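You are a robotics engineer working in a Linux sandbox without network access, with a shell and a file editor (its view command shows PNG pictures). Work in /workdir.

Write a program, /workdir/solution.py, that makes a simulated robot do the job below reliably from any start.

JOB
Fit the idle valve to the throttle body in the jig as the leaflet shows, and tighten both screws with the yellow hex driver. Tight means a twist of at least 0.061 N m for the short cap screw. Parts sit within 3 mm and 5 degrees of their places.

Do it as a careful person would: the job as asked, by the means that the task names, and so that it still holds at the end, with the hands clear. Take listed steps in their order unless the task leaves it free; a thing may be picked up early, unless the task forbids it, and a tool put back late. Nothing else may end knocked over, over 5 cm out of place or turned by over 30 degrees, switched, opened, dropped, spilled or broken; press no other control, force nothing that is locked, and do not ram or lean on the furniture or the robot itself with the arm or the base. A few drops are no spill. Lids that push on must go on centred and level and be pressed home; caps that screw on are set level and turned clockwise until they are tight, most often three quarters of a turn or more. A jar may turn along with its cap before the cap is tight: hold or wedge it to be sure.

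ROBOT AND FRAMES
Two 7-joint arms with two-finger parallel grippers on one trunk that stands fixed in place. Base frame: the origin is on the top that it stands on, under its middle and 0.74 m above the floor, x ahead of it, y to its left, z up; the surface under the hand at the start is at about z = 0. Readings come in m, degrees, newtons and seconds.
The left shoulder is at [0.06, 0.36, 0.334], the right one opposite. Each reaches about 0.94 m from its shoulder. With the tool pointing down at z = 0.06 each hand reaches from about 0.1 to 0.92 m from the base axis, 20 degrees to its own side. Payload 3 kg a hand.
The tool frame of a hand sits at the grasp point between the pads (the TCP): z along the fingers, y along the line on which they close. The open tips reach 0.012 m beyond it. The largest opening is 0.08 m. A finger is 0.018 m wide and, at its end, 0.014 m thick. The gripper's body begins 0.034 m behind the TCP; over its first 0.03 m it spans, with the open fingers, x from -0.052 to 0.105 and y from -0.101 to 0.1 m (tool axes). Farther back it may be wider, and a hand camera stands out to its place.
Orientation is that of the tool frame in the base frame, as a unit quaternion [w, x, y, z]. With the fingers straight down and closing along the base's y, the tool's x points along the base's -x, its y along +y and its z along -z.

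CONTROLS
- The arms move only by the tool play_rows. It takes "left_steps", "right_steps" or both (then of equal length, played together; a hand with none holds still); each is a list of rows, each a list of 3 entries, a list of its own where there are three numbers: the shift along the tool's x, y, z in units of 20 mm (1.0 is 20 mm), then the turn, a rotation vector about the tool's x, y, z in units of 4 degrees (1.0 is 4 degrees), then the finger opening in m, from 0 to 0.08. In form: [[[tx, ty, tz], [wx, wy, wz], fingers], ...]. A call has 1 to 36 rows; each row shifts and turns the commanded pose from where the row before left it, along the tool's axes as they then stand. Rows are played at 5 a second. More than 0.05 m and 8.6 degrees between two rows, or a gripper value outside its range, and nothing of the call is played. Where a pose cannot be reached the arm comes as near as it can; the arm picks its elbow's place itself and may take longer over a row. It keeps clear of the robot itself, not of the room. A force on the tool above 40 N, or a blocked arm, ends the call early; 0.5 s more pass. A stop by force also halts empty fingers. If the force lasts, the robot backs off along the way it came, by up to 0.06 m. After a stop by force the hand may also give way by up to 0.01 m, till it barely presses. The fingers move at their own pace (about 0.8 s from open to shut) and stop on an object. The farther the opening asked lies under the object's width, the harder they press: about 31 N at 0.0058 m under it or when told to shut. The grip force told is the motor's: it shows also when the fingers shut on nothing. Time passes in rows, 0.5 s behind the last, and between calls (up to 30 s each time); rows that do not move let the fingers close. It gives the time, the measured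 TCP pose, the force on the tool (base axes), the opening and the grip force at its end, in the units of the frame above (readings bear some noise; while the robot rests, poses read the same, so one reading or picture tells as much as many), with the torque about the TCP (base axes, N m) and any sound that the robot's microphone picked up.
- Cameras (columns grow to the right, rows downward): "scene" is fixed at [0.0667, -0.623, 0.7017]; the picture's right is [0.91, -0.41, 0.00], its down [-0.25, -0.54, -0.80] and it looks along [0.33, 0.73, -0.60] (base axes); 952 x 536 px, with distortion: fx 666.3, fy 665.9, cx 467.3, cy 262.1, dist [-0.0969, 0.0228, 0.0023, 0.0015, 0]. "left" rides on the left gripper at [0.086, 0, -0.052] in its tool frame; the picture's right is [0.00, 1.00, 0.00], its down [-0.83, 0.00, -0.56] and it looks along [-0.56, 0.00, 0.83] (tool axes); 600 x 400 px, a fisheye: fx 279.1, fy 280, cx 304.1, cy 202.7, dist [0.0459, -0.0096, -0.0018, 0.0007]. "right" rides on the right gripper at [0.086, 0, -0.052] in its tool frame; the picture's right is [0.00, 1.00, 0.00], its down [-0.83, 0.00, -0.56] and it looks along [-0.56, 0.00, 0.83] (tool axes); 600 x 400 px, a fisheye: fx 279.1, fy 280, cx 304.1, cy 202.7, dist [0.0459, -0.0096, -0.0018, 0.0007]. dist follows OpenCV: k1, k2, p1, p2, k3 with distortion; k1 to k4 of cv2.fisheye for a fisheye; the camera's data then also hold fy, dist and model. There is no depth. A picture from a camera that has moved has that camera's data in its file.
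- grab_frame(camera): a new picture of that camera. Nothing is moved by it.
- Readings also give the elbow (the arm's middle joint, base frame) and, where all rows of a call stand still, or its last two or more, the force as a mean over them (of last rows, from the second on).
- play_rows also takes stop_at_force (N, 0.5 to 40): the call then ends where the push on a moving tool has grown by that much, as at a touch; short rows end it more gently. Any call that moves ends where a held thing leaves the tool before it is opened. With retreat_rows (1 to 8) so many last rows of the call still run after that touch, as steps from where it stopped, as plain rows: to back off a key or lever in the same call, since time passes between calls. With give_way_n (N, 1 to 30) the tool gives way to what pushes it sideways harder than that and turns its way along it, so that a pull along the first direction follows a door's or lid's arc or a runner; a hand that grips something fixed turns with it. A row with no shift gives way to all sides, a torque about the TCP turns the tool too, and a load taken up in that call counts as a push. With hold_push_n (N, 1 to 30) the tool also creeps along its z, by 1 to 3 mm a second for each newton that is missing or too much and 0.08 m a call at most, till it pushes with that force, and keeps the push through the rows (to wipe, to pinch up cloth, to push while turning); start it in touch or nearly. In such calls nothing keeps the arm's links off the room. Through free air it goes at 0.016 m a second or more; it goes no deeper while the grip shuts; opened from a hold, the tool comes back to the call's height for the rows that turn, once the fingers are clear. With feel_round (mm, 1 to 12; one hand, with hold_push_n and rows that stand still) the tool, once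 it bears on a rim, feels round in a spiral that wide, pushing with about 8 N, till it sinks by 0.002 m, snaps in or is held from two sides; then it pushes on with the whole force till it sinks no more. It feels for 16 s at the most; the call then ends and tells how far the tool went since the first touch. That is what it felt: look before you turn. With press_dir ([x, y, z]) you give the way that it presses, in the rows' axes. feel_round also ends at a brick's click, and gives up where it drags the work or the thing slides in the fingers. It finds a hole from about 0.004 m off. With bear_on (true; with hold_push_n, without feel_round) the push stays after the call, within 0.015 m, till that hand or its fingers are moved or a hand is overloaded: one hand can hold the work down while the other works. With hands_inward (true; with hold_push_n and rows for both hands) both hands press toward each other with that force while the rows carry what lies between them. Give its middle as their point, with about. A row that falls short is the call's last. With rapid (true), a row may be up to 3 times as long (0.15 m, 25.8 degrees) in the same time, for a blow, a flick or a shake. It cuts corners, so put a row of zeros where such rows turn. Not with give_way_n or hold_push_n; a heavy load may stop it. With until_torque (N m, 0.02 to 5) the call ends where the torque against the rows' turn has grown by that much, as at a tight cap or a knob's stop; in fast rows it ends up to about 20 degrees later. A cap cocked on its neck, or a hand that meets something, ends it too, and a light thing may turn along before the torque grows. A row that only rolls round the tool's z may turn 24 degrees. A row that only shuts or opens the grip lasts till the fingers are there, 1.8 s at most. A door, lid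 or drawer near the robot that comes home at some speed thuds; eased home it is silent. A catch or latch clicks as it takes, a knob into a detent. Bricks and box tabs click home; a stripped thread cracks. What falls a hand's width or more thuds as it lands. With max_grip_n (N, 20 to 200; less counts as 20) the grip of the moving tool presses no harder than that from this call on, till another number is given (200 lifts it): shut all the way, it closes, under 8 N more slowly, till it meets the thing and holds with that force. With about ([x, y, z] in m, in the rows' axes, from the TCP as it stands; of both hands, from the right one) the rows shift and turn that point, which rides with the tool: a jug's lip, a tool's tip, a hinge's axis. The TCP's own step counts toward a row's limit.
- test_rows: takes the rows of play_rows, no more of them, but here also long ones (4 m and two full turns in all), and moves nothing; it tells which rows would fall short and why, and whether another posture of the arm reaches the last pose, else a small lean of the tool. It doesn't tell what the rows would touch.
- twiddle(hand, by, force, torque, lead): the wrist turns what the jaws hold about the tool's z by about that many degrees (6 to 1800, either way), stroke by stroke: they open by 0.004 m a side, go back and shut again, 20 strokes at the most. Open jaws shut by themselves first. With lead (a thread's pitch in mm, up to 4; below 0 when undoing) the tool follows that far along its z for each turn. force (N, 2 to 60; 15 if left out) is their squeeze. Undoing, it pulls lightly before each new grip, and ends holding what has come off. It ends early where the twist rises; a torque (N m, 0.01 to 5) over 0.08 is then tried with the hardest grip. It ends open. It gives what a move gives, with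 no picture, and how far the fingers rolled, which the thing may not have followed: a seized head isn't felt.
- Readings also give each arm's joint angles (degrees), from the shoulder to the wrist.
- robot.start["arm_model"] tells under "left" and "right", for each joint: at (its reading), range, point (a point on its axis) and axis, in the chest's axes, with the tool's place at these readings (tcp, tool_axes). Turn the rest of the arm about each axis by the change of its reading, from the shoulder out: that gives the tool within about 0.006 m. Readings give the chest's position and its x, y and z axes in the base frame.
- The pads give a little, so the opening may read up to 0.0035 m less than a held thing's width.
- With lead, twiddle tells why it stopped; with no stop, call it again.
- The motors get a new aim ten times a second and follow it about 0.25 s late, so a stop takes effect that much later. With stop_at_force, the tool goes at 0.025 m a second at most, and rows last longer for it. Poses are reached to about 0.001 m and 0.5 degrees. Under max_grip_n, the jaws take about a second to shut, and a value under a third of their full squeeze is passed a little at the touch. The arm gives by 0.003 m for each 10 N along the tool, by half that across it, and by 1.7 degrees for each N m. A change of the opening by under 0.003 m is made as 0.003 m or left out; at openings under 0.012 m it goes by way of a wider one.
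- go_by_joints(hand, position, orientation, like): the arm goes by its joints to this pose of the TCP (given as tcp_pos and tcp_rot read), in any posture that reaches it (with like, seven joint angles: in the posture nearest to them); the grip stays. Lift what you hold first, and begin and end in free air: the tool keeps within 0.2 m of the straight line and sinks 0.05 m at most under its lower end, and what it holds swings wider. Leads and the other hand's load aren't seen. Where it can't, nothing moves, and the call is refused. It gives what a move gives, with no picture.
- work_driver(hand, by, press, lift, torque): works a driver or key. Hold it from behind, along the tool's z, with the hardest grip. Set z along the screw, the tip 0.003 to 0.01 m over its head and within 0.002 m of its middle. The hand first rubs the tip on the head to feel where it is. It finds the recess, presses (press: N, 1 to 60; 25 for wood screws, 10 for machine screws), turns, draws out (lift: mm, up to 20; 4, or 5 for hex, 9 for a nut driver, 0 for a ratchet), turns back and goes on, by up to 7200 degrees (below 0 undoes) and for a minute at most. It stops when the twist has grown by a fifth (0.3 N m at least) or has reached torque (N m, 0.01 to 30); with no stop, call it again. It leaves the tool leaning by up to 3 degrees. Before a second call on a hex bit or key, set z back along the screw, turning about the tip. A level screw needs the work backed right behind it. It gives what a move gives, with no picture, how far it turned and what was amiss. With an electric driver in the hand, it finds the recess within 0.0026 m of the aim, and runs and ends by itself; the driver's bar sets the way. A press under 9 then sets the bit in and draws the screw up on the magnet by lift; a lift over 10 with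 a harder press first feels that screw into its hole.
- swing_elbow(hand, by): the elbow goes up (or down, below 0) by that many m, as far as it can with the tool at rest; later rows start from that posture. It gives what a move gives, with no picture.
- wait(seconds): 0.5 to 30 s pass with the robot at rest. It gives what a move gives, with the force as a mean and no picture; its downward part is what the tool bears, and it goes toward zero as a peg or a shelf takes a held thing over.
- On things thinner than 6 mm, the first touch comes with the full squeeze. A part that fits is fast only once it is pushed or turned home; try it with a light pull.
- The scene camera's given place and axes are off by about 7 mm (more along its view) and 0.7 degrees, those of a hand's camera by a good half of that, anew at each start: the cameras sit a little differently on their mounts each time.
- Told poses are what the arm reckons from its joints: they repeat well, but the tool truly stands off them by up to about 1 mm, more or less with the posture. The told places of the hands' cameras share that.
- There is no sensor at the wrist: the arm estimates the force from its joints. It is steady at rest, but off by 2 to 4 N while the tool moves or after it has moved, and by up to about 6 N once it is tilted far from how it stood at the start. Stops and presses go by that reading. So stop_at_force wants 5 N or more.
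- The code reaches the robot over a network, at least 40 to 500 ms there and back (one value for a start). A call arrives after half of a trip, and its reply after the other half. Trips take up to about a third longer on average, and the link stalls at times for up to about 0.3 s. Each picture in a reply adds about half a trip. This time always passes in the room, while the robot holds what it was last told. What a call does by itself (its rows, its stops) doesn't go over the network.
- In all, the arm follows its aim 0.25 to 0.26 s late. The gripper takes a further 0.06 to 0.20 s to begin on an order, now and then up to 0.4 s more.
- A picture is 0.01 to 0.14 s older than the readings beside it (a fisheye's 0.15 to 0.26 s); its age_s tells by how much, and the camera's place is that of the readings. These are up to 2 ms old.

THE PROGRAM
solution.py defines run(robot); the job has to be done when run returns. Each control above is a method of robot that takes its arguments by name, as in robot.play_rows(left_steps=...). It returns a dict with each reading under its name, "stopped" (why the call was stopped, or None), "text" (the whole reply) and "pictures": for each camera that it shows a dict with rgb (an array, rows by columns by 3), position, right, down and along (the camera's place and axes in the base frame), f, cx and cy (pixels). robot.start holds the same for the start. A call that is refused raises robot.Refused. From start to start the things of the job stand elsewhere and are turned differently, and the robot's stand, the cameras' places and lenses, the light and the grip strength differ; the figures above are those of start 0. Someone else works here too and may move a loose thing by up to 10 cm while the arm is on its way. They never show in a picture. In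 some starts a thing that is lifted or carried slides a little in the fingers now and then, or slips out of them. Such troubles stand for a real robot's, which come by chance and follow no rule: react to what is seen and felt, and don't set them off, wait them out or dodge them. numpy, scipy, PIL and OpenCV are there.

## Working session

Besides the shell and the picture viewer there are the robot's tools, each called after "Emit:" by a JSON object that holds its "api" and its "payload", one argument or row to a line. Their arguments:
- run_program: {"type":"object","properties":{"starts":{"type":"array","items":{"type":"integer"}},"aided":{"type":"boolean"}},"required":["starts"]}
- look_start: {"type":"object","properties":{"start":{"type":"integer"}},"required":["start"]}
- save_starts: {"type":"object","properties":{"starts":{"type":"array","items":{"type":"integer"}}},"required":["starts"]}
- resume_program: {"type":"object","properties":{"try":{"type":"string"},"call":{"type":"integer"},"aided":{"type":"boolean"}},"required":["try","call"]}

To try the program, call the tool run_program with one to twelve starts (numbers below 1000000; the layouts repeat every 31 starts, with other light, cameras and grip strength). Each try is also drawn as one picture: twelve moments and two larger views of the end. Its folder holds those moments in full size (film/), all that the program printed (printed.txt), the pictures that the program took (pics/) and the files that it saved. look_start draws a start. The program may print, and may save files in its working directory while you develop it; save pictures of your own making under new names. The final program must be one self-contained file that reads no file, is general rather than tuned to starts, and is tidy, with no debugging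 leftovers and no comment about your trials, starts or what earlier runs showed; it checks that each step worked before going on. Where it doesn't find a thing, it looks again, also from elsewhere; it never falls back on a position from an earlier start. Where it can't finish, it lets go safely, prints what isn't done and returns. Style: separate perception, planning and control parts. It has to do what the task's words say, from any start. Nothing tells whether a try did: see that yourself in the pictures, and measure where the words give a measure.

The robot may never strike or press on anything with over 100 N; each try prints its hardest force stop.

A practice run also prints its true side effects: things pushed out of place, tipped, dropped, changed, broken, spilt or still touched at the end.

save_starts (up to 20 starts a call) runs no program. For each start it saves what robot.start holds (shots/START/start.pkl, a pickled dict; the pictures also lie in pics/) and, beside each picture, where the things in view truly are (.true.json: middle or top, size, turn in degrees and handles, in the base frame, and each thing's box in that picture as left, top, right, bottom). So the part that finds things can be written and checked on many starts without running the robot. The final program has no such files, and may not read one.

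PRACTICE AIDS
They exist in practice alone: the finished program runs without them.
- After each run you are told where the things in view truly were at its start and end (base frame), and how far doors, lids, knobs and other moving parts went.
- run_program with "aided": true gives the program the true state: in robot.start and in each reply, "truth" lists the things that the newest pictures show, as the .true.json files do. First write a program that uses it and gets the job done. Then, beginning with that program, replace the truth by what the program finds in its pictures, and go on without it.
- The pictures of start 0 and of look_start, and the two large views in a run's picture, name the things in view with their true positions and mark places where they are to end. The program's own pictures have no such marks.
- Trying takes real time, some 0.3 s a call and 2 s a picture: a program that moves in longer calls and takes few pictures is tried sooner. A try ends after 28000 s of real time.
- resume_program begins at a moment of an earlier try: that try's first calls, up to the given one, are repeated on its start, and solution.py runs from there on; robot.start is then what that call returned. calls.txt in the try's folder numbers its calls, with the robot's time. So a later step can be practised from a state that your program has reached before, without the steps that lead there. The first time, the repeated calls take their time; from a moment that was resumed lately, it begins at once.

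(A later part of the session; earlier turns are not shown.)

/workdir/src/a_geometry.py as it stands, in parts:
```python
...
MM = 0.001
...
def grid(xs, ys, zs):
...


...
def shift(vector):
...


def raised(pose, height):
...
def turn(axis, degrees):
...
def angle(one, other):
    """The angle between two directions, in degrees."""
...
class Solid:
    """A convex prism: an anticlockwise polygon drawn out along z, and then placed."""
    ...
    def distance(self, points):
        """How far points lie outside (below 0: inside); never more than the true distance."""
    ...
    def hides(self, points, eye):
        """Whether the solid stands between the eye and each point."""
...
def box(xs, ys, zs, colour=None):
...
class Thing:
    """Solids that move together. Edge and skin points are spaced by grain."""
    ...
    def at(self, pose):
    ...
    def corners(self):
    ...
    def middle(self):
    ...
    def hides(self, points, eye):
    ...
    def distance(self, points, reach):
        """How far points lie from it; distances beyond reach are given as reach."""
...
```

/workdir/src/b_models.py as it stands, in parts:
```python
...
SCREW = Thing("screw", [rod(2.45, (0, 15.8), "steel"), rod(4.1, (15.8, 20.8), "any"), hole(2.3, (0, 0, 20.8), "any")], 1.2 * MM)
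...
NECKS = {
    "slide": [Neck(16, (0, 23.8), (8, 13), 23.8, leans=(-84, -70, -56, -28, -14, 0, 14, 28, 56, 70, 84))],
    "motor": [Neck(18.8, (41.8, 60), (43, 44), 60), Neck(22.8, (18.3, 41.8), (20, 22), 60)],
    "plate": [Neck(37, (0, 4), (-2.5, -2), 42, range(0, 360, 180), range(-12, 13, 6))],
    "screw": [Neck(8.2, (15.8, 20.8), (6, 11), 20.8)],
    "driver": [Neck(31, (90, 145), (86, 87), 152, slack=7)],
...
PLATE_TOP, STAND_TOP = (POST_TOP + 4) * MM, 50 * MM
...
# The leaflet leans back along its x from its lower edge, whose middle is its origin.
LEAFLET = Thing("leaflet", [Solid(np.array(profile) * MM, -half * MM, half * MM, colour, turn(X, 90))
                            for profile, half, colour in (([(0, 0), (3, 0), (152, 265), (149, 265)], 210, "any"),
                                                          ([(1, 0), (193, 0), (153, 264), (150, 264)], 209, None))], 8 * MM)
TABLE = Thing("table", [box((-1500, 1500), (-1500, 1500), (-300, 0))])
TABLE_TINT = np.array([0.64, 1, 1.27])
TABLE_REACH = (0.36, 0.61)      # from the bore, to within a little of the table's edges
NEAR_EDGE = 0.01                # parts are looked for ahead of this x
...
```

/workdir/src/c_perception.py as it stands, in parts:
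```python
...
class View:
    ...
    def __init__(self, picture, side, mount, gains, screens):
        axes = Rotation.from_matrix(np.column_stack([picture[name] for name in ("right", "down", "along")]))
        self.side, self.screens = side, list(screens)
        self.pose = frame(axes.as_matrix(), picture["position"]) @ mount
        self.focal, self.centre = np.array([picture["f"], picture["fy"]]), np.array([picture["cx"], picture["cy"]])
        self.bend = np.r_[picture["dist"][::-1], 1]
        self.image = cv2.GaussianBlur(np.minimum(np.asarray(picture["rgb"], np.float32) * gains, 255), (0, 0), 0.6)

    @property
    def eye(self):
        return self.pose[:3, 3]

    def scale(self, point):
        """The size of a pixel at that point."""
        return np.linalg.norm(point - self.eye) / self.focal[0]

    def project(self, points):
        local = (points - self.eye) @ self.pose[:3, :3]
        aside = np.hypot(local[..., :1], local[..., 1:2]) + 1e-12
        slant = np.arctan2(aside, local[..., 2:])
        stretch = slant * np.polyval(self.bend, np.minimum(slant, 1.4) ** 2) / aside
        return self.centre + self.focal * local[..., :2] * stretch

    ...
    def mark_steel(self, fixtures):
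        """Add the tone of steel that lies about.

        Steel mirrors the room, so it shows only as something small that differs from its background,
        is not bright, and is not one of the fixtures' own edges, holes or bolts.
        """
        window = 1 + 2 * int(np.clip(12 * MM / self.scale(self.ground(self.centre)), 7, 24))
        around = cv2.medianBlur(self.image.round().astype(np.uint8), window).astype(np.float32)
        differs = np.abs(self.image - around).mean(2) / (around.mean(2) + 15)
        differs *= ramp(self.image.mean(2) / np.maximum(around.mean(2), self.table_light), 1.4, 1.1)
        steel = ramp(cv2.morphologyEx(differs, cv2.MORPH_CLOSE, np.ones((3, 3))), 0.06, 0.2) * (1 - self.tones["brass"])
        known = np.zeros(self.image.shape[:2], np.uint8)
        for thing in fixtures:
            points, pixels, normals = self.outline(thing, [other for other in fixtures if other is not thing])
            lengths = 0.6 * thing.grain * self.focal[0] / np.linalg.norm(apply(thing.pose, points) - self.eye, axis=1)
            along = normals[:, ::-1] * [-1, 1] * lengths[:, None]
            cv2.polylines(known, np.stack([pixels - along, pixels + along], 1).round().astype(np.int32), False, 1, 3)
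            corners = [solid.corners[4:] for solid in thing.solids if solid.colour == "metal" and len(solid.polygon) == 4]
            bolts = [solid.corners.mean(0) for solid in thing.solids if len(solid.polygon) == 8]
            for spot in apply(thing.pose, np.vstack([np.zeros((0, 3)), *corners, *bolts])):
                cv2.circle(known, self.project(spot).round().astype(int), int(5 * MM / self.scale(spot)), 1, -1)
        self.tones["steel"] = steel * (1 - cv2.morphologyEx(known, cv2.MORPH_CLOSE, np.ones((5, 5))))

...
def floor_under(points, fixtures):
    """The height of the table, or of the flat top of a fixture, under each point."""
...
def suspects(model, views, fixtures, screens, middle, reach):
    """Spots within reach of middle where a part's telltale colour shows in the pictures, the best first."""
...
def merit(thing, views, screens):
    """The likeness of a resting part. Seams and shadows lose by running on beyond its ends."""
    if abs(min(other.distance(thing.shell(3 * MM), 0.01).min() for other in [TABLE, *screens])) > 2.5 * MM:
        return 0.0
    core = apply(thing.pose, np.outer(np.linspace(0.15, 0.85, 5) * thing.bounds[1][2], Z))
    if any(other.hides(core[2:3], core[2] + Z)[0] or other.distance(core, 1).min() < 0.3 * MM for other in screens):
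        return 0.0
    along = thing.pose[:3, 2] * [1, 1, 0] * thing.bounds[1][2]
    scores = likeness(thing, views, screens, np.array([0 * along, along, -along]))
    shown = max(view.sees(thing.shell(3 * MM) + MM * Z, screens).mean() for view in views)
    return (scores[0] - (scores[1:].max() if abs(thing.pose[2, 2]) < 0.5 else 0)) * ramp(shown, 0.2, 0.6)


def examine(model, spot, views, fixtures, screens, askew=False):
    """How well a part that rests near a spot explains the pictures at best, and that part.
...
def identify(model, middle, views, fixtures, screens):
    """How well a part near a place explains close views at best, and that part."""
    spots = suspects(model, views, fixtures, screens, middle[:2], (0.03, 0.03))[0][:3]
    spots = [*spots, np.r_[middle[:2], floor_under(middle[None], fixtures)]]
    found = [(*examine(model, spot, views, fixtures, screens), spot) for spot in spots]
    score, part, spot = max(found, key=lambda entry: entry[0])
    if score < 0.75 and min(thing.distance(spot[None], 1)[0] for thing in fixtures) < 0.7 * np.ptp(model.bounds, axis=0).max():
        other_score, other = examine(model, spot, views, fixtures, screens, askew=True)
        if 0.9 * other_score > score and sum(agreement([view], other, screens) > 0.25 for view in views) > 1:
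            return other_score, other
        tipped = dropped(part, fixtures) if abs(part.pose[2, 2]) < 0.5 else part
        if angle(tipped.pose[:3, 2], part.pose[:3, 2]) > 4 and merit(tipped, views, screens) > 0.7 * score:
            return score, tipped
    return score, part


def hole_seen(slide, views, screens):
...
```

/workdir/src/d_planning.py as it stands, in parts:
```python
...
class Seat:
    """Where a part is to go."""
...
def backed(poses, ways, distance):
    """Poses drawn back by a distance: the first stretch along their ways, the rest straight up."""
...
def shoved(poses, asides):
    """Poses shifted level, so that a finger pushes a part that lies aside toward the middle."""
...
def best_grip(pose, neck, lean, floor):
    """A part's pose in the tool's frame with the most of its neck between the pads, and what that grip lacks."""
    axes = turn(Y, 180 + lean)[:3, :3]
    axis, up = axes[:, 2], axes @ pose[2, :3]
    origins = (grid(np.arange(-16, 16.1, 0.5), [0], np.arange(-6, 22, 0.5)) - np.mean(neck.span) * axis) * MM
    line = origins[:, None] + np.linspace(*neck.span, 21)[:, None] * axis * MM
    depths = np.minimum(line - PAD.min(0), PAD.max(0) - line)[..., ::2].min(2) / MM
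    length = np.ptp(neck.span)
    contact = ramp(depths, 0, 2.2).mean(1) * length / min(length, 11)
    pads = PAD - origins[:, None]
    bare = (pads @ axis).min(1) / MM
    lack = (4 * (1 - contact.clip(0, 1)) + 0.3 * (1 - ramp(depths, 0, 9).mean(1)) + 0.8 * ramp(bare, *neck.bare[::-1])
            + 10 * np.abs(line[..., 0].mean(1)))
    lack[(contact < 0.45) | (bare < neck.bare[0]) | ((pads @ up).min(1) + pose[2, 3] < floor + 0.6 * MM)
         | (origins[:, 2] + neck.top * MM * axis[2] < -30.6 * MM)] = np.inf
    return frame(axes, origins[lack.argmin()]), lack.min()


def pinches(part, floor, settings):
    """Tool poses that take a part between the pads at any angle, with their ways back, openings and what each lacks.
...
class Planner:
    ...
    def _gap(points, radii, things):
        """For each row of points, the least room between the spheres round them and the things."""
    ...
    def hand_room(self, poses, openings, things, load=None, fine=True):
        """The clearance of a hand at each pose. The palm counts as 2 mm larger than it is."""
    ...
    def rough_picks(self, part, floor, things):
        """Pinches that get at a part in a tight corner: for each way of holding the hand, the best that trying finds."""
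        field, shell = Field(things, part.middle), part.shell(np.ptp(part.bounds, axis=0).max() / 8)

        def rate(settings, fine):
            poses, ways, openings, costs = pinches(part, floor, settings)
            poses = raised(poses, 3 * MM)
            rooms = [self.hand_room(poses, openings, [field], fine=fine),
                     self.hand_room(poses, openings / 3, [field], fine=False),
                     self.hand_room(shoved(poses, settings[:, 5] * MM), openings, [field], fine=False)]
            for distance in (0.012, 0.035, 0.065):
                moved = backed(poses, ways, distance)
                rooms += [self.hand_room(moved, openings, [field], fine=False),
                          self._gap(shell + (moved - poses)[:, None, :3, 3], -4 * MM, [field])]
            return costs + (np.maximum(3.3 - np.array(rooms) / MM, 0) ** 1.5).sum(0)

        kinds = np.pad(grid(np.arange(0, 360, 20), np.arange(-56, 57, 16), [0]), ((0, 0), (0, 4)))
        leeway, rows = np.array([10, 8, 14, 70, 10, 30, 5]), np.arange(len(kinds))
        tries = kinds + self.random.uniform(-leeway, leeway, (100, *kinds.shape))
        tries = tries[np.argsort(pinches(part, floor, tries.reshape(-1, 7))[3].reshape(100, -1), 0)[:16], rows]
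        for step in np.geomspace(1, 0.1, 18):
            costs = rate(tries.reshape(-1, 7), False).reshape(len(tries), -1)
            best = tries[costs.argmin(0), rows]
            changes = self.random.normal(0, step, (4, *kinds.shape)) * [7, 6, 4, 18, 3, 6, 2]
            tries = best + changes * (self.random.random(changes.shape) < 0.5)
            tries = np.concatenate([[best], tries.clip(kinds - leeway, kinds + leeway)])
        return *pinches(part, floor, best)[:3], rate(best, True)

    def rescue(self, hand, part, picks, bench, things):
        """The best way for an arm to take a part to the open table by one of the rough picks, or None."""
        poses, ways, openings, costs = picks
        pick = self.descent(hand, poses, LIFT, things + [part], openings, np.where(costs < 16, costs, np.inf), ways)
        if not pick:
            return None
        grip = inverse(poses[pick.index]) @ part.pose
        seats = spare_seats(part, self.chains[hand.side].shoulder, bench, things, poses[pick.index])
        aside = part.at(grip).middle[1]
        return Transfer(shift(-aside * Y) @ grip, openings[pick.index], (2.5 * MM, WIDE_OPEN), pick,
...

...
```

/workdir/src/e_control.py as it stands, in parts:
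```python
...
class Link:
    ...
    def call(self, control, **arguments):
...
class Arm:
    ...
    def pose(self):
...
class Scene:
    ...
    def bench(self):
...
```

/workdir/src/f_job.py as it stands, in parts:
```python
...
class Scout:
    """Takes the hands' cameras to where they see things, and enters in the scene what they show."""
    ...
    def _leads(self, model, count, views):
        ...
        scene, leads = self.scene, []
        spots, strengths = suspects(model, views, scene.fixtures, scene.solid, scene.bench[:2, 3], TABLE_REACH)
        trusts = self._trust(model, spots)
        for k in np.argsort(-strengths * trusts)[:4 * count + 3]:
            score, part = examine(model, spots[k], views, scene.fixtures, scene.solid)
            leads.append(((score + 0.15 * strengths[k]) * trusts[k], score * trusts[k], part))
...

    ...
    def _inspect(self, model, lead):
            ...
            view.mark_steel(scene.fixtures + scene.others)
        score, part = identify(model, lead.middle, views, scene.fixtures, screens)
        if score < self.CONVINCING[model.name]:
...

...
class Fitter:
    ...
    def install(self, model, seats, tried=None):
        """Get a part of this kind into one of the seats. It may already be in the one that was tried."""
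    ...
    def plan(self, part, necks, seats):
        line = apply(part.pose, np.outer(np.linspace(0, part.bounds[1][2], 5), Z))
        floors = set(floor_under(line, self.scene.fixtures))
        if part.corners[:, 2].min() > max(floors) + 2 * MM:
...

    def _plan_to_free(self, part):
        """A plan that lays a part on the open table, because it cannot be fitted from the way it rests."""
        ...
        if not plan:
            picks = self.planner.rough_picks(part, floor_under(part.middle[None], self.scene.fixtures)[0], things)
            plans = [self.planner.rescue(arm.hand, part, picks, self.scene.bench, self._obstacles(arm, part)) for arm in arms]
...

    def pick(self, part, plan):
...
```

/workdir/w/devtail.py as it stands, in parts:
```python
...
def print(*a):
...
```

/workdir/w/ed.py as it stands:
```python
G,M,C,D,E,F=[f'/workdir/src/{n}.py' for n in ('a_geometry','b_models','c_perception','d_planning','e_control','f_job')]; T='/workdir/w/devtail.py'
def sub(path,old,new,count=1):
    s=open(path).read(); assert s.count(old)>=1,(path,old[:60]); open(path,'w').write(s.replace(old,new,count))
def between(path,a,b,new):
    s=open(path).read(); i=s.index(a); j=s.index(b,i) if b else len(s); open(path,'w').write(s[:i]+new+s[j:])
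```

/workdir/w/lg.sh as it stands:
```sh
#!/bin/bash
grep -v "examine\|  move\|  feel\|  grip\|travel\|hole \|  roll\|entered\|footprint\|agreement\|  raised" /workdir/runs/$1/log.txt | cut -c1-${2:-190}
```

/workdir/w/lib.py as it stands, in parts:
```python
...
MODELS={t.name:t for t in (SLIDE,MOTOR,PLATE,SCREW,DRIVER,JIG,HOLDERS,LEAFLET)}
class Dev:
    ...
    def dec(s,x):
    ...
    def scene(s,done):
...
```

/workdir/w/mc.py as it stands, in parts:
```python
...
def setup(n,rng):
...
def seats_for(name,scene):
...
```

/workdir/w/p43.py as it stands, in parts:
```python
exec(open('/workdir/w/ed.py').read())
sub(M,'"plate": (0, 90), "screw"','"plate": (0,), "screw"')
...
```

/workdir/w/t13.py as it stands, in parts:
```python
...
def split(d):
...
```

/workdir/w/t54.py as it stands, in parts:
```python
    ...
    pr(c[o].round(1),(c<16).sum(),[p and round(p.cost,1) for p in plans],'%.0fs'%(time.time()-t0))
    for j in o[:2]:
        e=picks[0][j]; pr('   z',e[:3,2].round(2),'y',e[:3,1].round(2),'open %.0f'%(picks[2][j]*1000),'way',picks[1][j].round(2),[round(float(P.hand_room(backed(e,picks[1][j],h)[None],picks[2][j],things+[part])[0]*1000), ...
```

View /workdir/w/a.jpg

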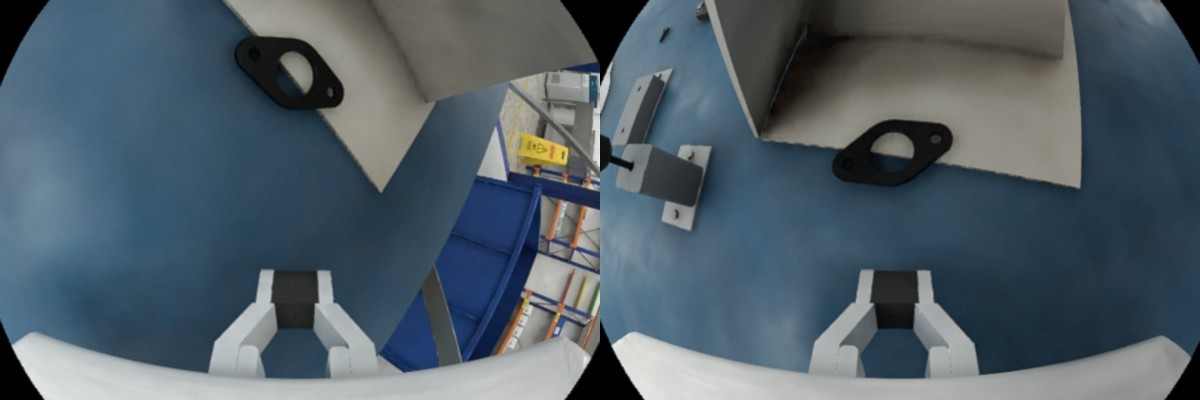

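```bash
cd /workdir/w && cat > e.py <<'EOF'
exec(open('/workdir/w/ed.py').read())
between(M,'LEAFLET = Thing(','TABLE = Thing','''LEAFLET = Thing("leaflet", [
    Solid(np.array([(0, 0), (3, 0), (152, 265), (149, 265)]) * MM, -210 * MM, 210 * MM, "any", turn(X, 90)),
    Solid(np.array([(1, 0), (193, 0), (153, 264), (150, 264)]) * MM, -128 * MM, 128 * MM, None, turn(X, 90)),
    box((2, 193), (-209, 209), (0, 2.5), "base"),
], 8 * MM)
''')
sub(C,'''    for thing in fixtures:
        total[thing.hides(spots, thing.middle + 20 * Z)] = 0
''','''    total[fixtures[0].hides(spots, fixtures[0].middle + 20 * Z)] = 0
''')
sub(C,'''    if any(other.hides(core[2:3], core[2] + Z)[0] or other.distance(core, 1).min() < 0.3 * MM for other in screens):
''','''    if any(other.distance(core, 1).min() < 0.3 * MM or (other.name != "leaflet" and other.hides(core[2:3], core[2] + Z)[0])
           for other in screens):
''')
sub(C,'''            return score, tipped
    return score, part
''','''            return score, tipped
    sunk = floor_under(part.middle[None], fixtures)[0] - part.corners[:, 2].min()
    return score, part.at(raised(part.pose, np.clip(sunk, 0, 1.5 * MM)))
''')
sub(D,'(contact < 0.45)','(contact < 0.4)')
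sub(E,'''    @property
    def solid(self):''','''    @property
    def furniture(self):
        """What a part may come to rest on."""
        return self.fixtures + self.others[:1]

    @property
    def solid(self):''')
sub(F,'suspects(model, views, scene.fixtures,','suspects(model, views, scene.furniture,')
sub(F,'examine(model, spots[k], views, scene.fixtures,','examine(model, spots[k], views, scene.furniture,')
sub(F,'identify(model, lead.middle, views, scene.fixtures,','identify(model, lead.middle, views, scene.furniture,')
sub(F,'floor_under(line, self.scene.fixtures)','floor_under(line, self.scene.furniture)')
sub(F,'floor_under(part.middle[None], self.scene.fixtures)','floor_under(part.middle[None], self.scene.furniture)')
EOF
python3 e.py; cat > t55.py <<'EOF'
# re-run identify on all logged inspections: t55.py name runglob
from lib import *
name=sys.argv[1]
for run in sorted(os.path.basename(os.path.dirname(f)) for p in sys.argv[2:] for f in glob.glob(f'/workdir/runs/{p}/dev.pkl')):
    D=Dev(run)
    try: sc=D.scene(1)
    except Exception: continue
    B=sc['fixtures'][0].pose
    for raw in D.dumps:
        if raw['tag']!='inspect' or raw['guess'][1]!=name: continue
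        d={k:D.dec(v) for k,v in raw.items()}; views=d['views']
        if min(np.linalg.norm(v.eye-d['guess'].middle) for v in views)>.25 or raw['n']-max(v.n for v in views)>8: continue
        for v in views: v.mark_steel(sc['fixtures']+sc['others'])
        t0=time.time(); s,p=identify(MODELS[name],d['guess'].middle,views,sc['fixtures']+sc['others'][:1],d['things'])
        f=d['found']; pr=lambda p:'%s tilt %3.0f'%(((p.middle-B[:3,3])*1000).round(1),angle(p.pose[:3,2],Z))
        print(run,raw['n'],'was',pr(f) if f else None,'now %.2f'%s,pr(p),'OK' if s>=Scout.CONVINCING[name] else '',flush=True)
EOF
(python3 t55.py screw 045_start46 045_start5[01] > o1.txt 2>&1 &  python3 t55.py plate 045_start61 > o2.txt 2>&1; wait); cut -c1-150 o1.txt | head -50; cut -c1-150 o2.txt | head -30
```

```text
045_start46 185 was [  28.4 -183.6    3.5] tilt  83 now 0.59 [  28.4 -183.6    3.6] tilt  83 OK
045_start46 226 was None now 0.02 [-56.8  17.1   3.7] tilt  83 
045_start46 262 was [-116.4   87.     2.7] tilt  86 now 0.50 [-116.4   87.     3.7] tilt  86 OK
045_start46 315 was None now 0.09 [-42.3   9.7  15.9] tilt  88 
045_start46 321 was None now 0.47 [-134.4  118.4   10.5] tilt 179 OK
045_start46 326 was None now 0.14 [-305.5  126.5    3.6] tilt  85 
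045_start46 364 was None now 0.17 [-325.4   84.2    3.6] tilt  84 
045_start46 369 was None now 0.13 [-55.1 -12.3   3.8] tilt  83 
045_start46 375 was None now 0.17 [-322.4  163.3    3.7] tilt  83 
045_start46 455 was None now 0.16 [-317.6  158.2    3.9] tilt  82 
045_start46 463 was None now 0.18 [220.7 237.    3.7] tilt  83 
045_start46 468 was None now 0.12 [196.1 215.8   4.5] tilt  81 
045_start46 543 was None now 0.13 [-308.8  111.4    3.6] tilt  83 
045_start46 553 was None now 0.08 [ 217.5 -194.4    3.8] tilt  83 
045_start46 562 was None now 0.10 [177.  -57.4   3.6] tilt  85 
045_start46 642 was None now 0.06 [ 221.3 -193.4    4.1] tilt  90 
045_start46 647 was None now 0.07 [ 244.7 -195.4    3.6] tilt  84 
045_start46 654 was None now 0.00 [-339.7 -324.5    3.5] tilt  84 
045_start50 197 was [   6.6 -384.1    3.2] tilt  84 now 0.52 [   6.6 -384.1    3.4] tilt  84 OK
045_start50 243 was [-10.9  82.6  14.9] tilt  87 now 0.28 [-10.9  82.6  15.9] tilt  87 OK
045_start51 188 was [ 80.9 -31.7   2.4] tilt  87 now 0.51 [ 80.9 -31.7   3.8] tilt  87 OK
045_start51 199 was [ -54.1 -103.3    2.3] tilt  86 now 0.52 [ -54.1 -103.3    3.7] tilt  86 OK
045_start51 261 was [198.2 231.8   3.4] tilt  84 now 0.43 [198.2 231.8   3.6] tilt  84 OK
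045_start51 341 was [ 81.3 -32.    2.5] tilt  88 now 0.42 [ 81.3 -32.    3.9] tilt  88 OK
045_start51 377 was [ 81.  -31.8   2.5] tilt  87 now 0.48 [ 81.  -31.8   3.8] tilt  87 OK
045_start51 423 was [201.2 233.3   3.2] tilt  85 now 0.34 [201.2 233.3   3.6] tilt  85 OK
045_start61 238 was [-69.7 200.   15.5] tilt   1 now 0.87 [-69.7 200.   15.5] tilt   1 OK
045_start61 303 was [-211.5   69.     1.9] tilt   0 now 0.82 [-211.5   69.     2.4] tilt   0 OK
045_start61 332 was [ 19.7 439.1   2.3] tilt   0 now 0.78 [ 19.7 439.1   2.4] tilt   0 OK
045_start61 386 was [ 76.9 146.1   1.8] tilt   0 now 0.83 [ 76.9 146.1   2.4] tilt   0 OK
045_start61 437 was [ 67.4 118.9   1.8] tilt   1 now 0.80 [ 67.4 118.9   2.7] tilt   1 OK
045_start61 462 was [ 194.3 -370.4    1.9] tilt   0 now 0.82 [ 194.3 -370.4    2.5] tilt   0 OK
045_start61 483 was [ 200.2 -369.9    1.6] tilt   1 now 0.79 [ 200.2 -369.9    2.6] tilt   1 OK
045_start61 504 was [ 199.3 -370.1    1.7] tilt   1 now 0.78 [ 199.3 -370.1    2.6] tilt   1 OK
045_start61 528 was [ 199.9 -369.8    1.7] tilt   1 now 0.79 [ 199.9 -369.8    2.6] tilt   1 OK
045_start61 550 was [ 199.9 -370.3    1.8] tilt   0 now 0.85 [ 199.9 -370.3    2.5] tilt   0 OK
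045_start61 571 was [ 199.3 -369.5    1.7] tilt   1 now 0.81 [ 199.3 -369.5    2.5] tilt   1 OK
045_start61 593 was [ 199.7 -370.1    1.6] tilt   1 now 0.82 [ 199.7 -370.1    2.6] tilt   1 OK
045_start61 618 was [ 198.7 -369.5    1.8] tilt   1 now 0.84 [ 198.7 -369.5    2.6] tilt   1 OK
045_start61 667 was [ 199.7 -370.7    1.9] tilt   0 now 0.81 [ 199.7 -370.7    2.5] tilt   0 OK
045_start61 692 was [ 198.  -369.3    2.1] tilt   0 now 0.84 [ 198.  -369.3    2.5] tilt   0 OK
045_start61 745 was None now 0.08 [32.  66.8 14.1] tilt   0 
045_start61 756 was None now 0.05 [ 46.2 -56.6  14.1] tilt   0 
045_start61 767 was None now 0.10 [-23.1  26.1  14.2] tilt   0 
045_start61 802 was None now 0.08 [31.8 67.7 14.2] tilt   0 
045_start61 814 was None now 0.10 [ 32.4 -67.5  14.1] tilt   0 
045_start61 825 was None now 0.11 [-31.3  20.8  14.1] tilt   0 
045_start61 913 was None now 0.05 [ 43.9 -55.3  14. ] tilt   0 
045_start61 925 was None now 0.07 [32.1 65.8 14.2] tilt   0 
045_start61 935 was None now 0.80 [ 193.2 -225.9    5.1] tilt   1 OK
045_start61 1018 was None now 0.09 [32.3 65.8 14.2] tilt   0 
045_start61 1026 was None now 0.01 [  7.7 -39.3  14. ] tilt   0 
045_start61 1034 was None now 0.79 [ 193.1 -225.7    5.3] tilt   1 OK
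045_start61 1117 was None now 0.02 [  8.5 -35.   14. ] tilt   0 
045_start61 1117 was None now 0.00 [47.1 -3.3  3.8] tilt   0 
045_start61 1122 was None now 0.09 [-41.5  48.4  14.2] tilt   0 
```

```bash
cd /workdir/w; python3 t54.py 045_start51 188 screw 4 | cut -c1-170; python3 vw.py 045_start51 81 -32 4 70 186 188
```

```text
leaflet [ 158. -124.    0.]
[ 5.5  6.7 10.  10.9 14.8] 5 [None, None] 12s
   z [-0.62 -0.04 -0.78] y [-0.07  1.    0.  ] open 16 way [-0.16 -0.01  0.99] [0.5, 1.3, 3.3, 7.2, 10.2, 7.9, 9.5, 30.0]
   z [-0.17 -0.02 -0.98] y [-0.1  1.  -0. ] open 40 way [0.73 0.07 0.68] [0.1, 1.5, 1.8, 2.6, 2.7, 7.6, 22.4, 27.5]
[ 6.3  8.7 11.3 11.9 14.2] 8 [np.float64(18.4), np.float64(18.4)] 11s
   z [-0.63 -0.04 -0.77] y [-0.01  1.   -0.04] open 73 way [ 0.09 -0.    1.  ] [0.6, 2.1, 3.9, 7.2, 12.1, 18.8, 19.0, 30.0]
   z [-0.58 -0.02 -0.82] y [-0.14  0.99  0.07] open 24 way [0.14 0.03 0.99] [0.6, 1.4, 4.7, 9.0, 14.5, 16.4, 16.4, 30.0]
[ 8.   9.  10.  11.1 12.8] 9 [None, None] 13s
   z [-0.61  0.08 -0.79] y [ 0.15  0.99 -0.02] open 28 way [ 0.13 -0.02  0.99] [-0.0, 1.0, 3.7, 8.5, 14.4, 18.0, 18.0, 30.0]
   z [-0.57 -0.08 -0.82] y [-0.16  0.99  0.02] open 35 way [-0.04 -0.01  1.  ] [-0.6, 0.7, 2.8, 7.9, 11.4, 10.8, 10.8, 30.0]
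[ 8.3  8.4  9.6  9.7 11.5] 6 [None, None] 14s
   z [-0.62  0.1  -0.78] y [ 0.17  0.99 -0.01] open 30 way [ 0.15 -0.03  0.99] [-0.1, 1.3, 3.3, 6.7, 11.0, 17.0, 19.3, 30.0]
   z [-0.64 -0.03 -0.76] y [-0.13  0.99  0.06] open 35 way [0.2  0.04 0.98] [0.5, 1.2, 2.4, 4.9, 8.6, 13.9, 18.6, 30.0]
```

View /workdir/w/a.jpg

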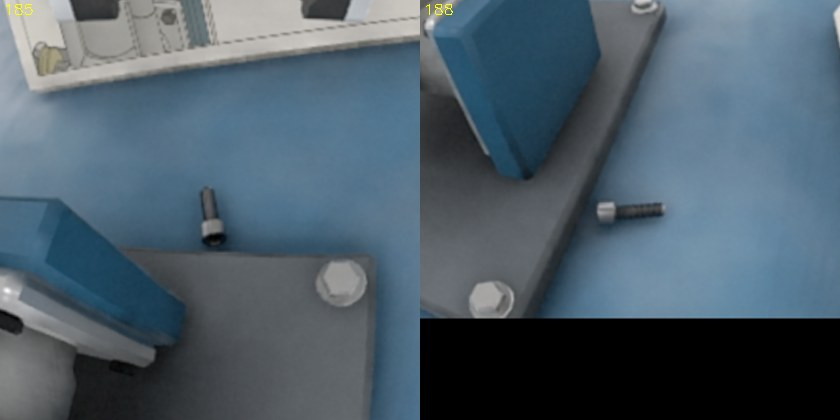

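```bash
cd /workdir/w && cat > e.py <<'EOF'
exec(open('/workdir/w/ed.py').read())
between(D,'        def rate(settings, fine):','    def rescue(','''        def rate(settings, fine=False):
            ends, ways, openings, costs = pinches(part, floor, settings.reshape(-1, 7))
            poses = raised(ends, 3 * MM)
            rooms = [self.hand_room(ends, openings, [field], fine=fine) * 6,
                     self.hand_room(poses, openings, [field], fine=fine),
                     self.hand_room(poses, openings / 3, [field], fine=False),
                     self.hand_room(shoved(poses, settings[..., 5].ravel() * MM), openings, [field], fine=False)]
            for distance in (0.012, 0.035, 0.065):
                moved = backed(poses, ways, distance)
                rooms += [self.hand_room(moved, openings, [field], fine=False),
                          self._gap(shell + (moved - poses)[:, None, :3, 3], -4 * MM, [field])]
            return (costs + (np.maximum(3.3 - np.array(rooms) / MM, 0) ** 1.5).sum(0)).reshape(settings.shape[:-1])

        kinds = np.pad(grid(np.arange(0, 360, 20), np.arange(-56, 57, 16), [0]), ((0, 0), (0, 4)))
        leeway, rows = np.array([10, 8, 14, 70, 10, 30, 5]), np.arange(len(kinds))
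        tries = kinds + self.random.uniform(-leeway, leeway, (100, *kinds.shape))
        tries = tries[np.argsort(pinches(part, floor, tries.reshape(-1, 7))[3].reshape(100, -1), 0)[:16], rows]
        costs = rate(tries)
        for share, steps, fine in ((1, np.geomspace(1, 0.3, 8), False), (0.25, np.geomspace(0.7, 0.1, 24), True)):
            hopeful = np.argsort(costs.min(0))[:int(share * len(kinds))]
            kinds, rows = kinds[hopeful], rows[:len(hopeful)]
            tries = tries[np.argsort(costs[:, hopeful], 0)[:3], hopeful]
            costs = rate(tries, fine)
            for step in steps:
                changes = self.random.normal(0, step, (4, *kinds.shape)) * [7, 6, 4, 18, 3, 6, 2]
                changed = tries[costs.argmin(0), rows] + changes * (self.random.random(changes.shape) < 0.5)
                changed = changed.clip(kinds - leeway, kinds + leeway)
                tries, costs = np.vstack([tries, changed]), np.vstack([costs, rate(changed, fine)])
        best = np.argsort(costs, 0)[:8], rows
        return *pinches(part, floor, tries[best].reshape(-1, 7))[:3], costs[best].ravel()

''')
sub(D,'for each way of holding the hand, the best that trying finds.','for the ways of holding the hand, the best that trying finds.')
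EOF
python3 e.py; sed -i 's/for j in o\[:2\]/for j in o[:0]/' t54.py; python3 t54.py 045_start51 188 screw 4 | cut -c1-170
```

```text
leaflet [ 158. -124.    0.]
[4.6 4.7 4.9 5.  5.1] 66 [np.float64(7.9), np.float64(7.4)] 14s
[5.1 5.1 5.2 5.2 5.3] 65 [np.float64(9.8), np.float64(9.3)] 14s
[4.5 4.5 4.7 4.7 4.7] 59 [np.float64(8.4), np.float64(7.9)] 13s
[4.2 4.5 4.6 4.7 4.8] 46 [np.float64(7.5), np.float64(7.0)] 12s
```

```bash
cd /workdir/w && grep -n "hopeful" ../src/d_planning.py | head -3; cat > t56.py <<'EOF'
# t56.py RUN name done call... : identify on logged inspection, then plan
from mc import *
from lib import Dev
import builtins; pr=builtins.print; builtins.print=lambda *a:None
run,name,done=sys.argv[1],sys.argv[2],int(sys.argv[3]); D=Dev(run)
for n in map(int,sys.argv[4:]):
    raw=[x for x in D.dumps if x['tag']=='inspect' and x['n']==n][0]; d={k:D.dec(v) for k,v in raw.items()}
    rng=np.random.default_rng(0); crew,scene,fit=setup(int(run.split('start')[1])%31,rng)
    sc=D.scene(done); scene.fixtures=sc['fixtures']; scene.others=sc['others']; seats=seats_for(name,scene)
    for v in d['views']: v.mark_steel(sc['fixtures']+sc['others'])
    s,part=identify(MODELS[name],d['guess'].middle,d['views'],scene.furniture,d['things']); scene.loose=[part]; t0=time.time()
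    plan=fit.plan(part,NECKS[name],seats); how='direct'
    if not plan:
        try: plan=fit._plan_to_free(part); how='free'
        except Setback: how='NONE'
    pr(n,'%.2f'%s,how,plan and (plan.pick.side,round(plan.cost,1),'open %.0f'%(plan.opening*1000),'tool z',plan.pick.poses[1][:3,2].round(2),'seat ax',plan.seats[0].pose[:3,2].round(2)),'%.0fs'%(time.time()-t0),flush=True)
EOF
(python3 t56.py 045_start46 screw 4 321 > o1.txt 2>&1 & python3 t56.py 045_start61 plate 3 303 386 437 483 550 935 > o2.txt 2>&1; wait); cut -c1-200 o1.txt o2.txt
```

```text
455:            hopeful = np.argsort(costs.min(0))[:int(share * len(kinds))]
456:            kinds, rows = kinds[hopeful], rows[:len(hopeful)]
457:            tries = tries[np.argsort(costs[:, hopeful], 0)[:3], hopeful]
321 0.47 free ('right', np.float64(5.5), 'open 20', 'tool z', array([-0.26, -0.43, -0.86]), 'seat ax', array([ 0.86, -0.01, -0.51])) 17s
303 0.82 direct ('left', np.float64(5.7), 'open 49', 'tool z', array([-0.  ,  0.1 , -0.99]), 'seat ax', array([0., 0., 1.])) 2s
386 0.83 free ('left', np.float64(3.9), 'open 46', 'tool z', array([-0.01,  0.  , -1.  ]), 'seat ax', array([-0.,  0.,  1.])) 18s
437 0.80 free ('right', np.float64(5.1), 'open 70', 'tool z', array([ 0., -0., -1.]), 'seat ax', array([-0.01, -0.01,  1.  ])) 11s
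483 0.79 direct ('right', np.float64(4.4), 'open 49', 'tool z', array([-0.01,  0.01, -1.  ]), 'seat ax', array([0., 0., 1.])) 0s
550 0.85 direct ('right', np.float64(4.3), 'open 49', 'tool z', array([-0., -0., -1.]), 'seat ax', array([0., 0., 1.])) 0s
935 0.80 free ('right', np.float64(11.1), 'open 75', 'tool z', array([-0.12,  0.52, -0.85]), 'seat ax', array([ 0.01, -0.01,  1.  ])) 14s
```

```bash
cd /workdir/w && cat mkresume.py | cut -c1-260; cat ../build.sh; sed -n 276,283p ../runs/045_start46/calls.txt | cut -c1-140
```

```text
"""usage: mkresume.py RUN STEPS_DONE -> w/resumetail.py ; prints the call to resume from"""
import sys,pickle
d=pickle.load(open(f'/workdir/runs/{sys.argv[1]}/dev.pkl','rb')); c=[c for c in d['checkpoints'] if c['done']==int(sys.argv[2])][0]
open('/workdir/w/resumetail.py','w').write(f'''
_C={c!r}
_ARM={d['start']['arm_model']!r}
def _resume(job):
    M={{t.name:t for t in (SLIDE,MOTOR,PLATE,SCREW,DRIVER,JIG,HOLDERS,LEAFLET)}}
    for k,v in _C['scene'].items(): setattr(job.scene,k,[M[n].at(np.array(p)) for n,p in v])
    job.scene.unknown=[]; job.scout.mounts={{k:np.array(v) for k,v in _C['mounts'].items()}}; job.scout.surveys=1
    job.fitter.stand=Seat(job.scene.bench@STAND,STAND_TOP,spins=range(0,360,60)); _S['done']=_C['done']; _S['n']=_C['n']
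    for n in ('find_jig','fit_slide','fit_motor','fit_plate','put_in_screws','tighten_screws')[:_C['done']]: setattr(job,n,lambda:None)
    _S['done']=0; job.run()
_S['main']=_resume
_oldrun=run
def run(robot):
    robot.start.setdefault('arm_model',_ARM); _oldrun(robot)
''')
print('resume at call',c['n'])
#!/bin/bash
# usage: build.sh [dev]
cd /workdir
python3 - "$@" <<'PY'
import sys
parts=[open(f'src/{n}.py').read().strip('\n') for n in ('a_geometry','b_models','c_perception','d_planning','e_control','f_job')]
s='\n\n\n'.join(parts)+'\n'
for extra in sys.argv[1:]: s+=open(f'w/{extra}tail.py').read()
open('solution.py','w').write(s); compile(s,'solution.py','exec'); print(len(s.splitlines()),'lines')
PY
276 543.7 s play_rows
277 545.0 s play_rows
278 546.5 s go_by_joints
279 548.1 s go_by_joints
280 549.7 s go_by_joints
281 551.5 s go_by_joints
282 553.1 s go_by_joints
283 553.2 s grab_frame
```

```bash
cd /workdir/w && python3 - <<'EOF'
s=open('mkresume.py').read()
s=s.replace("open('/workdir/w/resumetail.py'","""if len(sys.argv)>3: c['n']=int(sys.argv[3])
IN=float(sys.argv[4]) if len(sys.argv)>4 else 0      # y of a screw that is already in
open('/workdir/w/resumetail.py'""")
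s=s.replace("    _S['done']=0; job.run()","""    if {IN}:
        def screws():
            job.scene.fitted.append(SCREW.at(job.scene.bench@shift([0,{IN}*.0241,.0975]))); job.scene.loose=[]
            job.scene.fitted.append(job.fitter.install(SCREW,[Seat(job.scene.bench@shift([0,-{IN}*.0241,.0975]),PLATE_TOP,PLATE_TOP,entry=job.scene.fitted[-2])]))
        job.put_in_screws=screws
    _S['done']=0; job.run()""")
open('mkresume.py','w').write(s)
EOF
python3 mkresume.py 045_start46 4 280 -1; cd ..; ./build.sh dev resume
```

```text
resume at call 280
2505 lines
```

Emit:
{"api": "resume_program", "payload": {
  "try": "045_start46",
  "call": 280
}}

```text
start 46: the program ran to its end; ended at 1122 s after 282 calls; force stops 0; side effects: none; picture: runs/046_start46/film.png
truly, at the start (base frame, m): valve slide middle [0.238, -0.077, 0.012], turned -144.0 degrees; stepper motor middle [0.285, -0.2, 0.03], turned -28.0 degrees; retaining plate middle [0.29, 0.075, 0.016], turned -90.0 degrees; short cap screw middle [0.28, -0.122, 0.003], turned -136.0 degrees; short cap screw middle [0.388, -0.309, 0.003], turned 161.0 degrees; small hex driver middle [0.4, -0.385, 0.08], turned -90.0 degrees; idle valve leaflet middle [0.641, -0.109, 0.133], turned -94.0 degrees
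truly, at the end (base frame, m): stepper motor middle [0.36, -0.125, 0.117], turned -10.0 degrees; retaining plate middle [0.36, -0.125, 0.107], turned -90.0 degrees; short cap screw middle [0.36, -0.101, 0.104], turned 8.0 degrees; short cap screw middle [0.36, -0.149, 0.104], turned -134.0 degrees; small hex driver middle [0.4, -0.385, 0.08], turned -90.0 degrees
Looking for the screw again.
Moving the screw to the open table first.
steps 7 calls 562 pics 39 t 1122 real 847
```

```bash
cd /workdir; w/lg.sh 046_start46 170 | head -40; ./build.sh dev
```

```text
[c280 t0 r293] PRINT Done: finding the jig.
[c280 t0 r293] PRINT Done: fitting the slide.
[c280 t0 r293] PRINT Done: fitting the motor.
[c280 t0 r293] PRINT Done: fitting the plate.
[c280 t0 r293] PRINT Looking for the screw again.
[c307 t588 r329] stock [('screw', [225.0, -7.0, 10.0])] 9s
[c313 t604 r340] inspect screw [-134.66  118.01   20.87] ax[  0.3   0.6 -57.3] x-1 11s
[c313 t604 r340] plan screw None 0s
[c313 t604 r349] plan screw ('right', 'cost 5.3', 'open 20', 'grip', array([ 2.15,  0.  , -4.85]), 'lean 150', 'tilt 29', 'pickcost 1.4') 9s
[c313 t604 r349] PRINT Moving the screw to the open table first.
[c313 t604 r349] plan screw ('right', 'cost 5.3', 'open 20', 'grip', array([ 2.15,  0.  , -4.85]), 'lean 150', 'tilt 29', 'pickcost 1.4') 9s
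[c317 t621 r356] last look [-0.02  0.86 -0.  ] like 0.68
[c324 t632 r363] seat [ 200.03 -333.88   14.57] ax[  0.4  49.8 -28.4] x-92 cost 1.7 0s
[c337 t658 r383] inspect screw [ 202.02 -342.89    2.44] ax[-6.1 56.6  6.7] x-174 5s
[c337 t658 r384] plan screw ('right', 'cost 5.5', 'open 20', 'grip', array([-20.2 ,   0.  ,  10.41]), 'lean -84', 'tilt 1', 'pickcost 1.9') 1s
[c341 t668 r389] last look [-0.38  0.38 -0.  ] like 0.40
[c348 t680 r396] seat [ 0.  24.1 97.5] ax[-0.  -0.  57.3] x90 cost 3.4 0s
[c360 t699 r417] held screw like 0.46 views 2 at [  0.17  23.69 122.05] ax[-0.1  0.1 57.3] x90 change [-0.54 -0.06  0.43 -0.03  0.08  0.02] 1.1s
[c375 t724 r435] seated screw like 0.55 at [ 0.07 24.23 98.1 ] ax[-0.  -0.3 57.3] x90 0.5s
[c375 t724 r435] PRINT Done: putting in the screws.
[c381 t733 r441] seated driver like 0.60 at [  40.21 -260.28    5.42] ax[-0.1  0.3 57.3] x90 0.4s
[c381 t733 r442] plan driver ('right', 'cost 3.0', 'open 39', 'grip', array([ -0. ,   0. , 124.5]), 'lean -0', 'tilt 0', 'pickcost 2.1') 0s
[c385 t741 r446] last look [0.01 0.33 0.  ] like 0.56
[c392 t753 r454] seat [  0.   -24.1  118.34] ax[-0.  -0.  57.3] x75 cost 0.7 0s
[c402 t769 r474] held driver like 0.41 views 2 at [ -0.82 -24.09 130.55] ax[-0.  -0.  57.3] x51 change [-0.82 -0.04  0.25  0.03  0.05  0.  ] 1.3s
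[c405 t773 r481] held driver like 0.52 views 2 at [ -0.51 -25.48 130.16] ax[-0.3 -0.1 57.3] x-129 change [ 0.7   0.71 -0.4  -0.04  0.08  0.05] 1.3s
[c405 t773 r481] lined up bias [ 0.05 -0.5  -0.  ] load [  0.46   0.31 124.65] screw [  0.  -24.1  97.5] ax[-0.  -0.  57.3] x0
[c407 t778 r485] felt head 118.7
[c463 t912 r635] proof True head 113.7
[c464 t914 r637] seat [ -0.    24.1  118.34] ax[-0.  -0.  57.3] x120 cost 0.6 0s
[c477 t936 r663] held driver like 0.55 views 2 at [  0.44  24.37 130.12] ax[ 0.2 -0.2 57.3] x58 change [ 0.32 -0.13  0.17  0.06 -0.05  0.1 ] 1.3s
[c480 t940 r672] held driver like 0.48 views 2 at [  0.41  24.7  130.06] ax[-0.3 -0.2 57.3] x-122 change [ 0.31  0.16  0.04  0.1  -0.   -0.07] 1.3s
[c480 t940 r672] lined up bias [-0.01 -0.17  0.  ] load [ -0.01   0.26 124.44] screw [ 0.  24.1 97.5] ax[-0.  -0.  57.3] x90
[c482 t946 r678] felt head 118.7
[c524 t1051 r789] proof True head 113.4
[c525 t1053 r790] PRINT Done: tightening the screws.
[c528 t1058 r795] seat [  40. -260.    4.] ax[-0.  -0.  57.3] x30 cost 1.3 0s
[c540 t1077 r816] held driver like 0.52 views 2 at [  40.03 -260.55   62.28] ax[-0.1  0.2 57.3] x30 change [-0.52 -0.62  0.31 -0.16 -0.07 -0.35] 1.2s
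[c560 t1118 r845] seated driver like 0.64 at [  39.99 -259.69    4.79] ax[ 0.  -0.1 57.3] x90 0.4s
[c560 t1118 r845] PRINT Done: putting the driver back.
2486 lines
```

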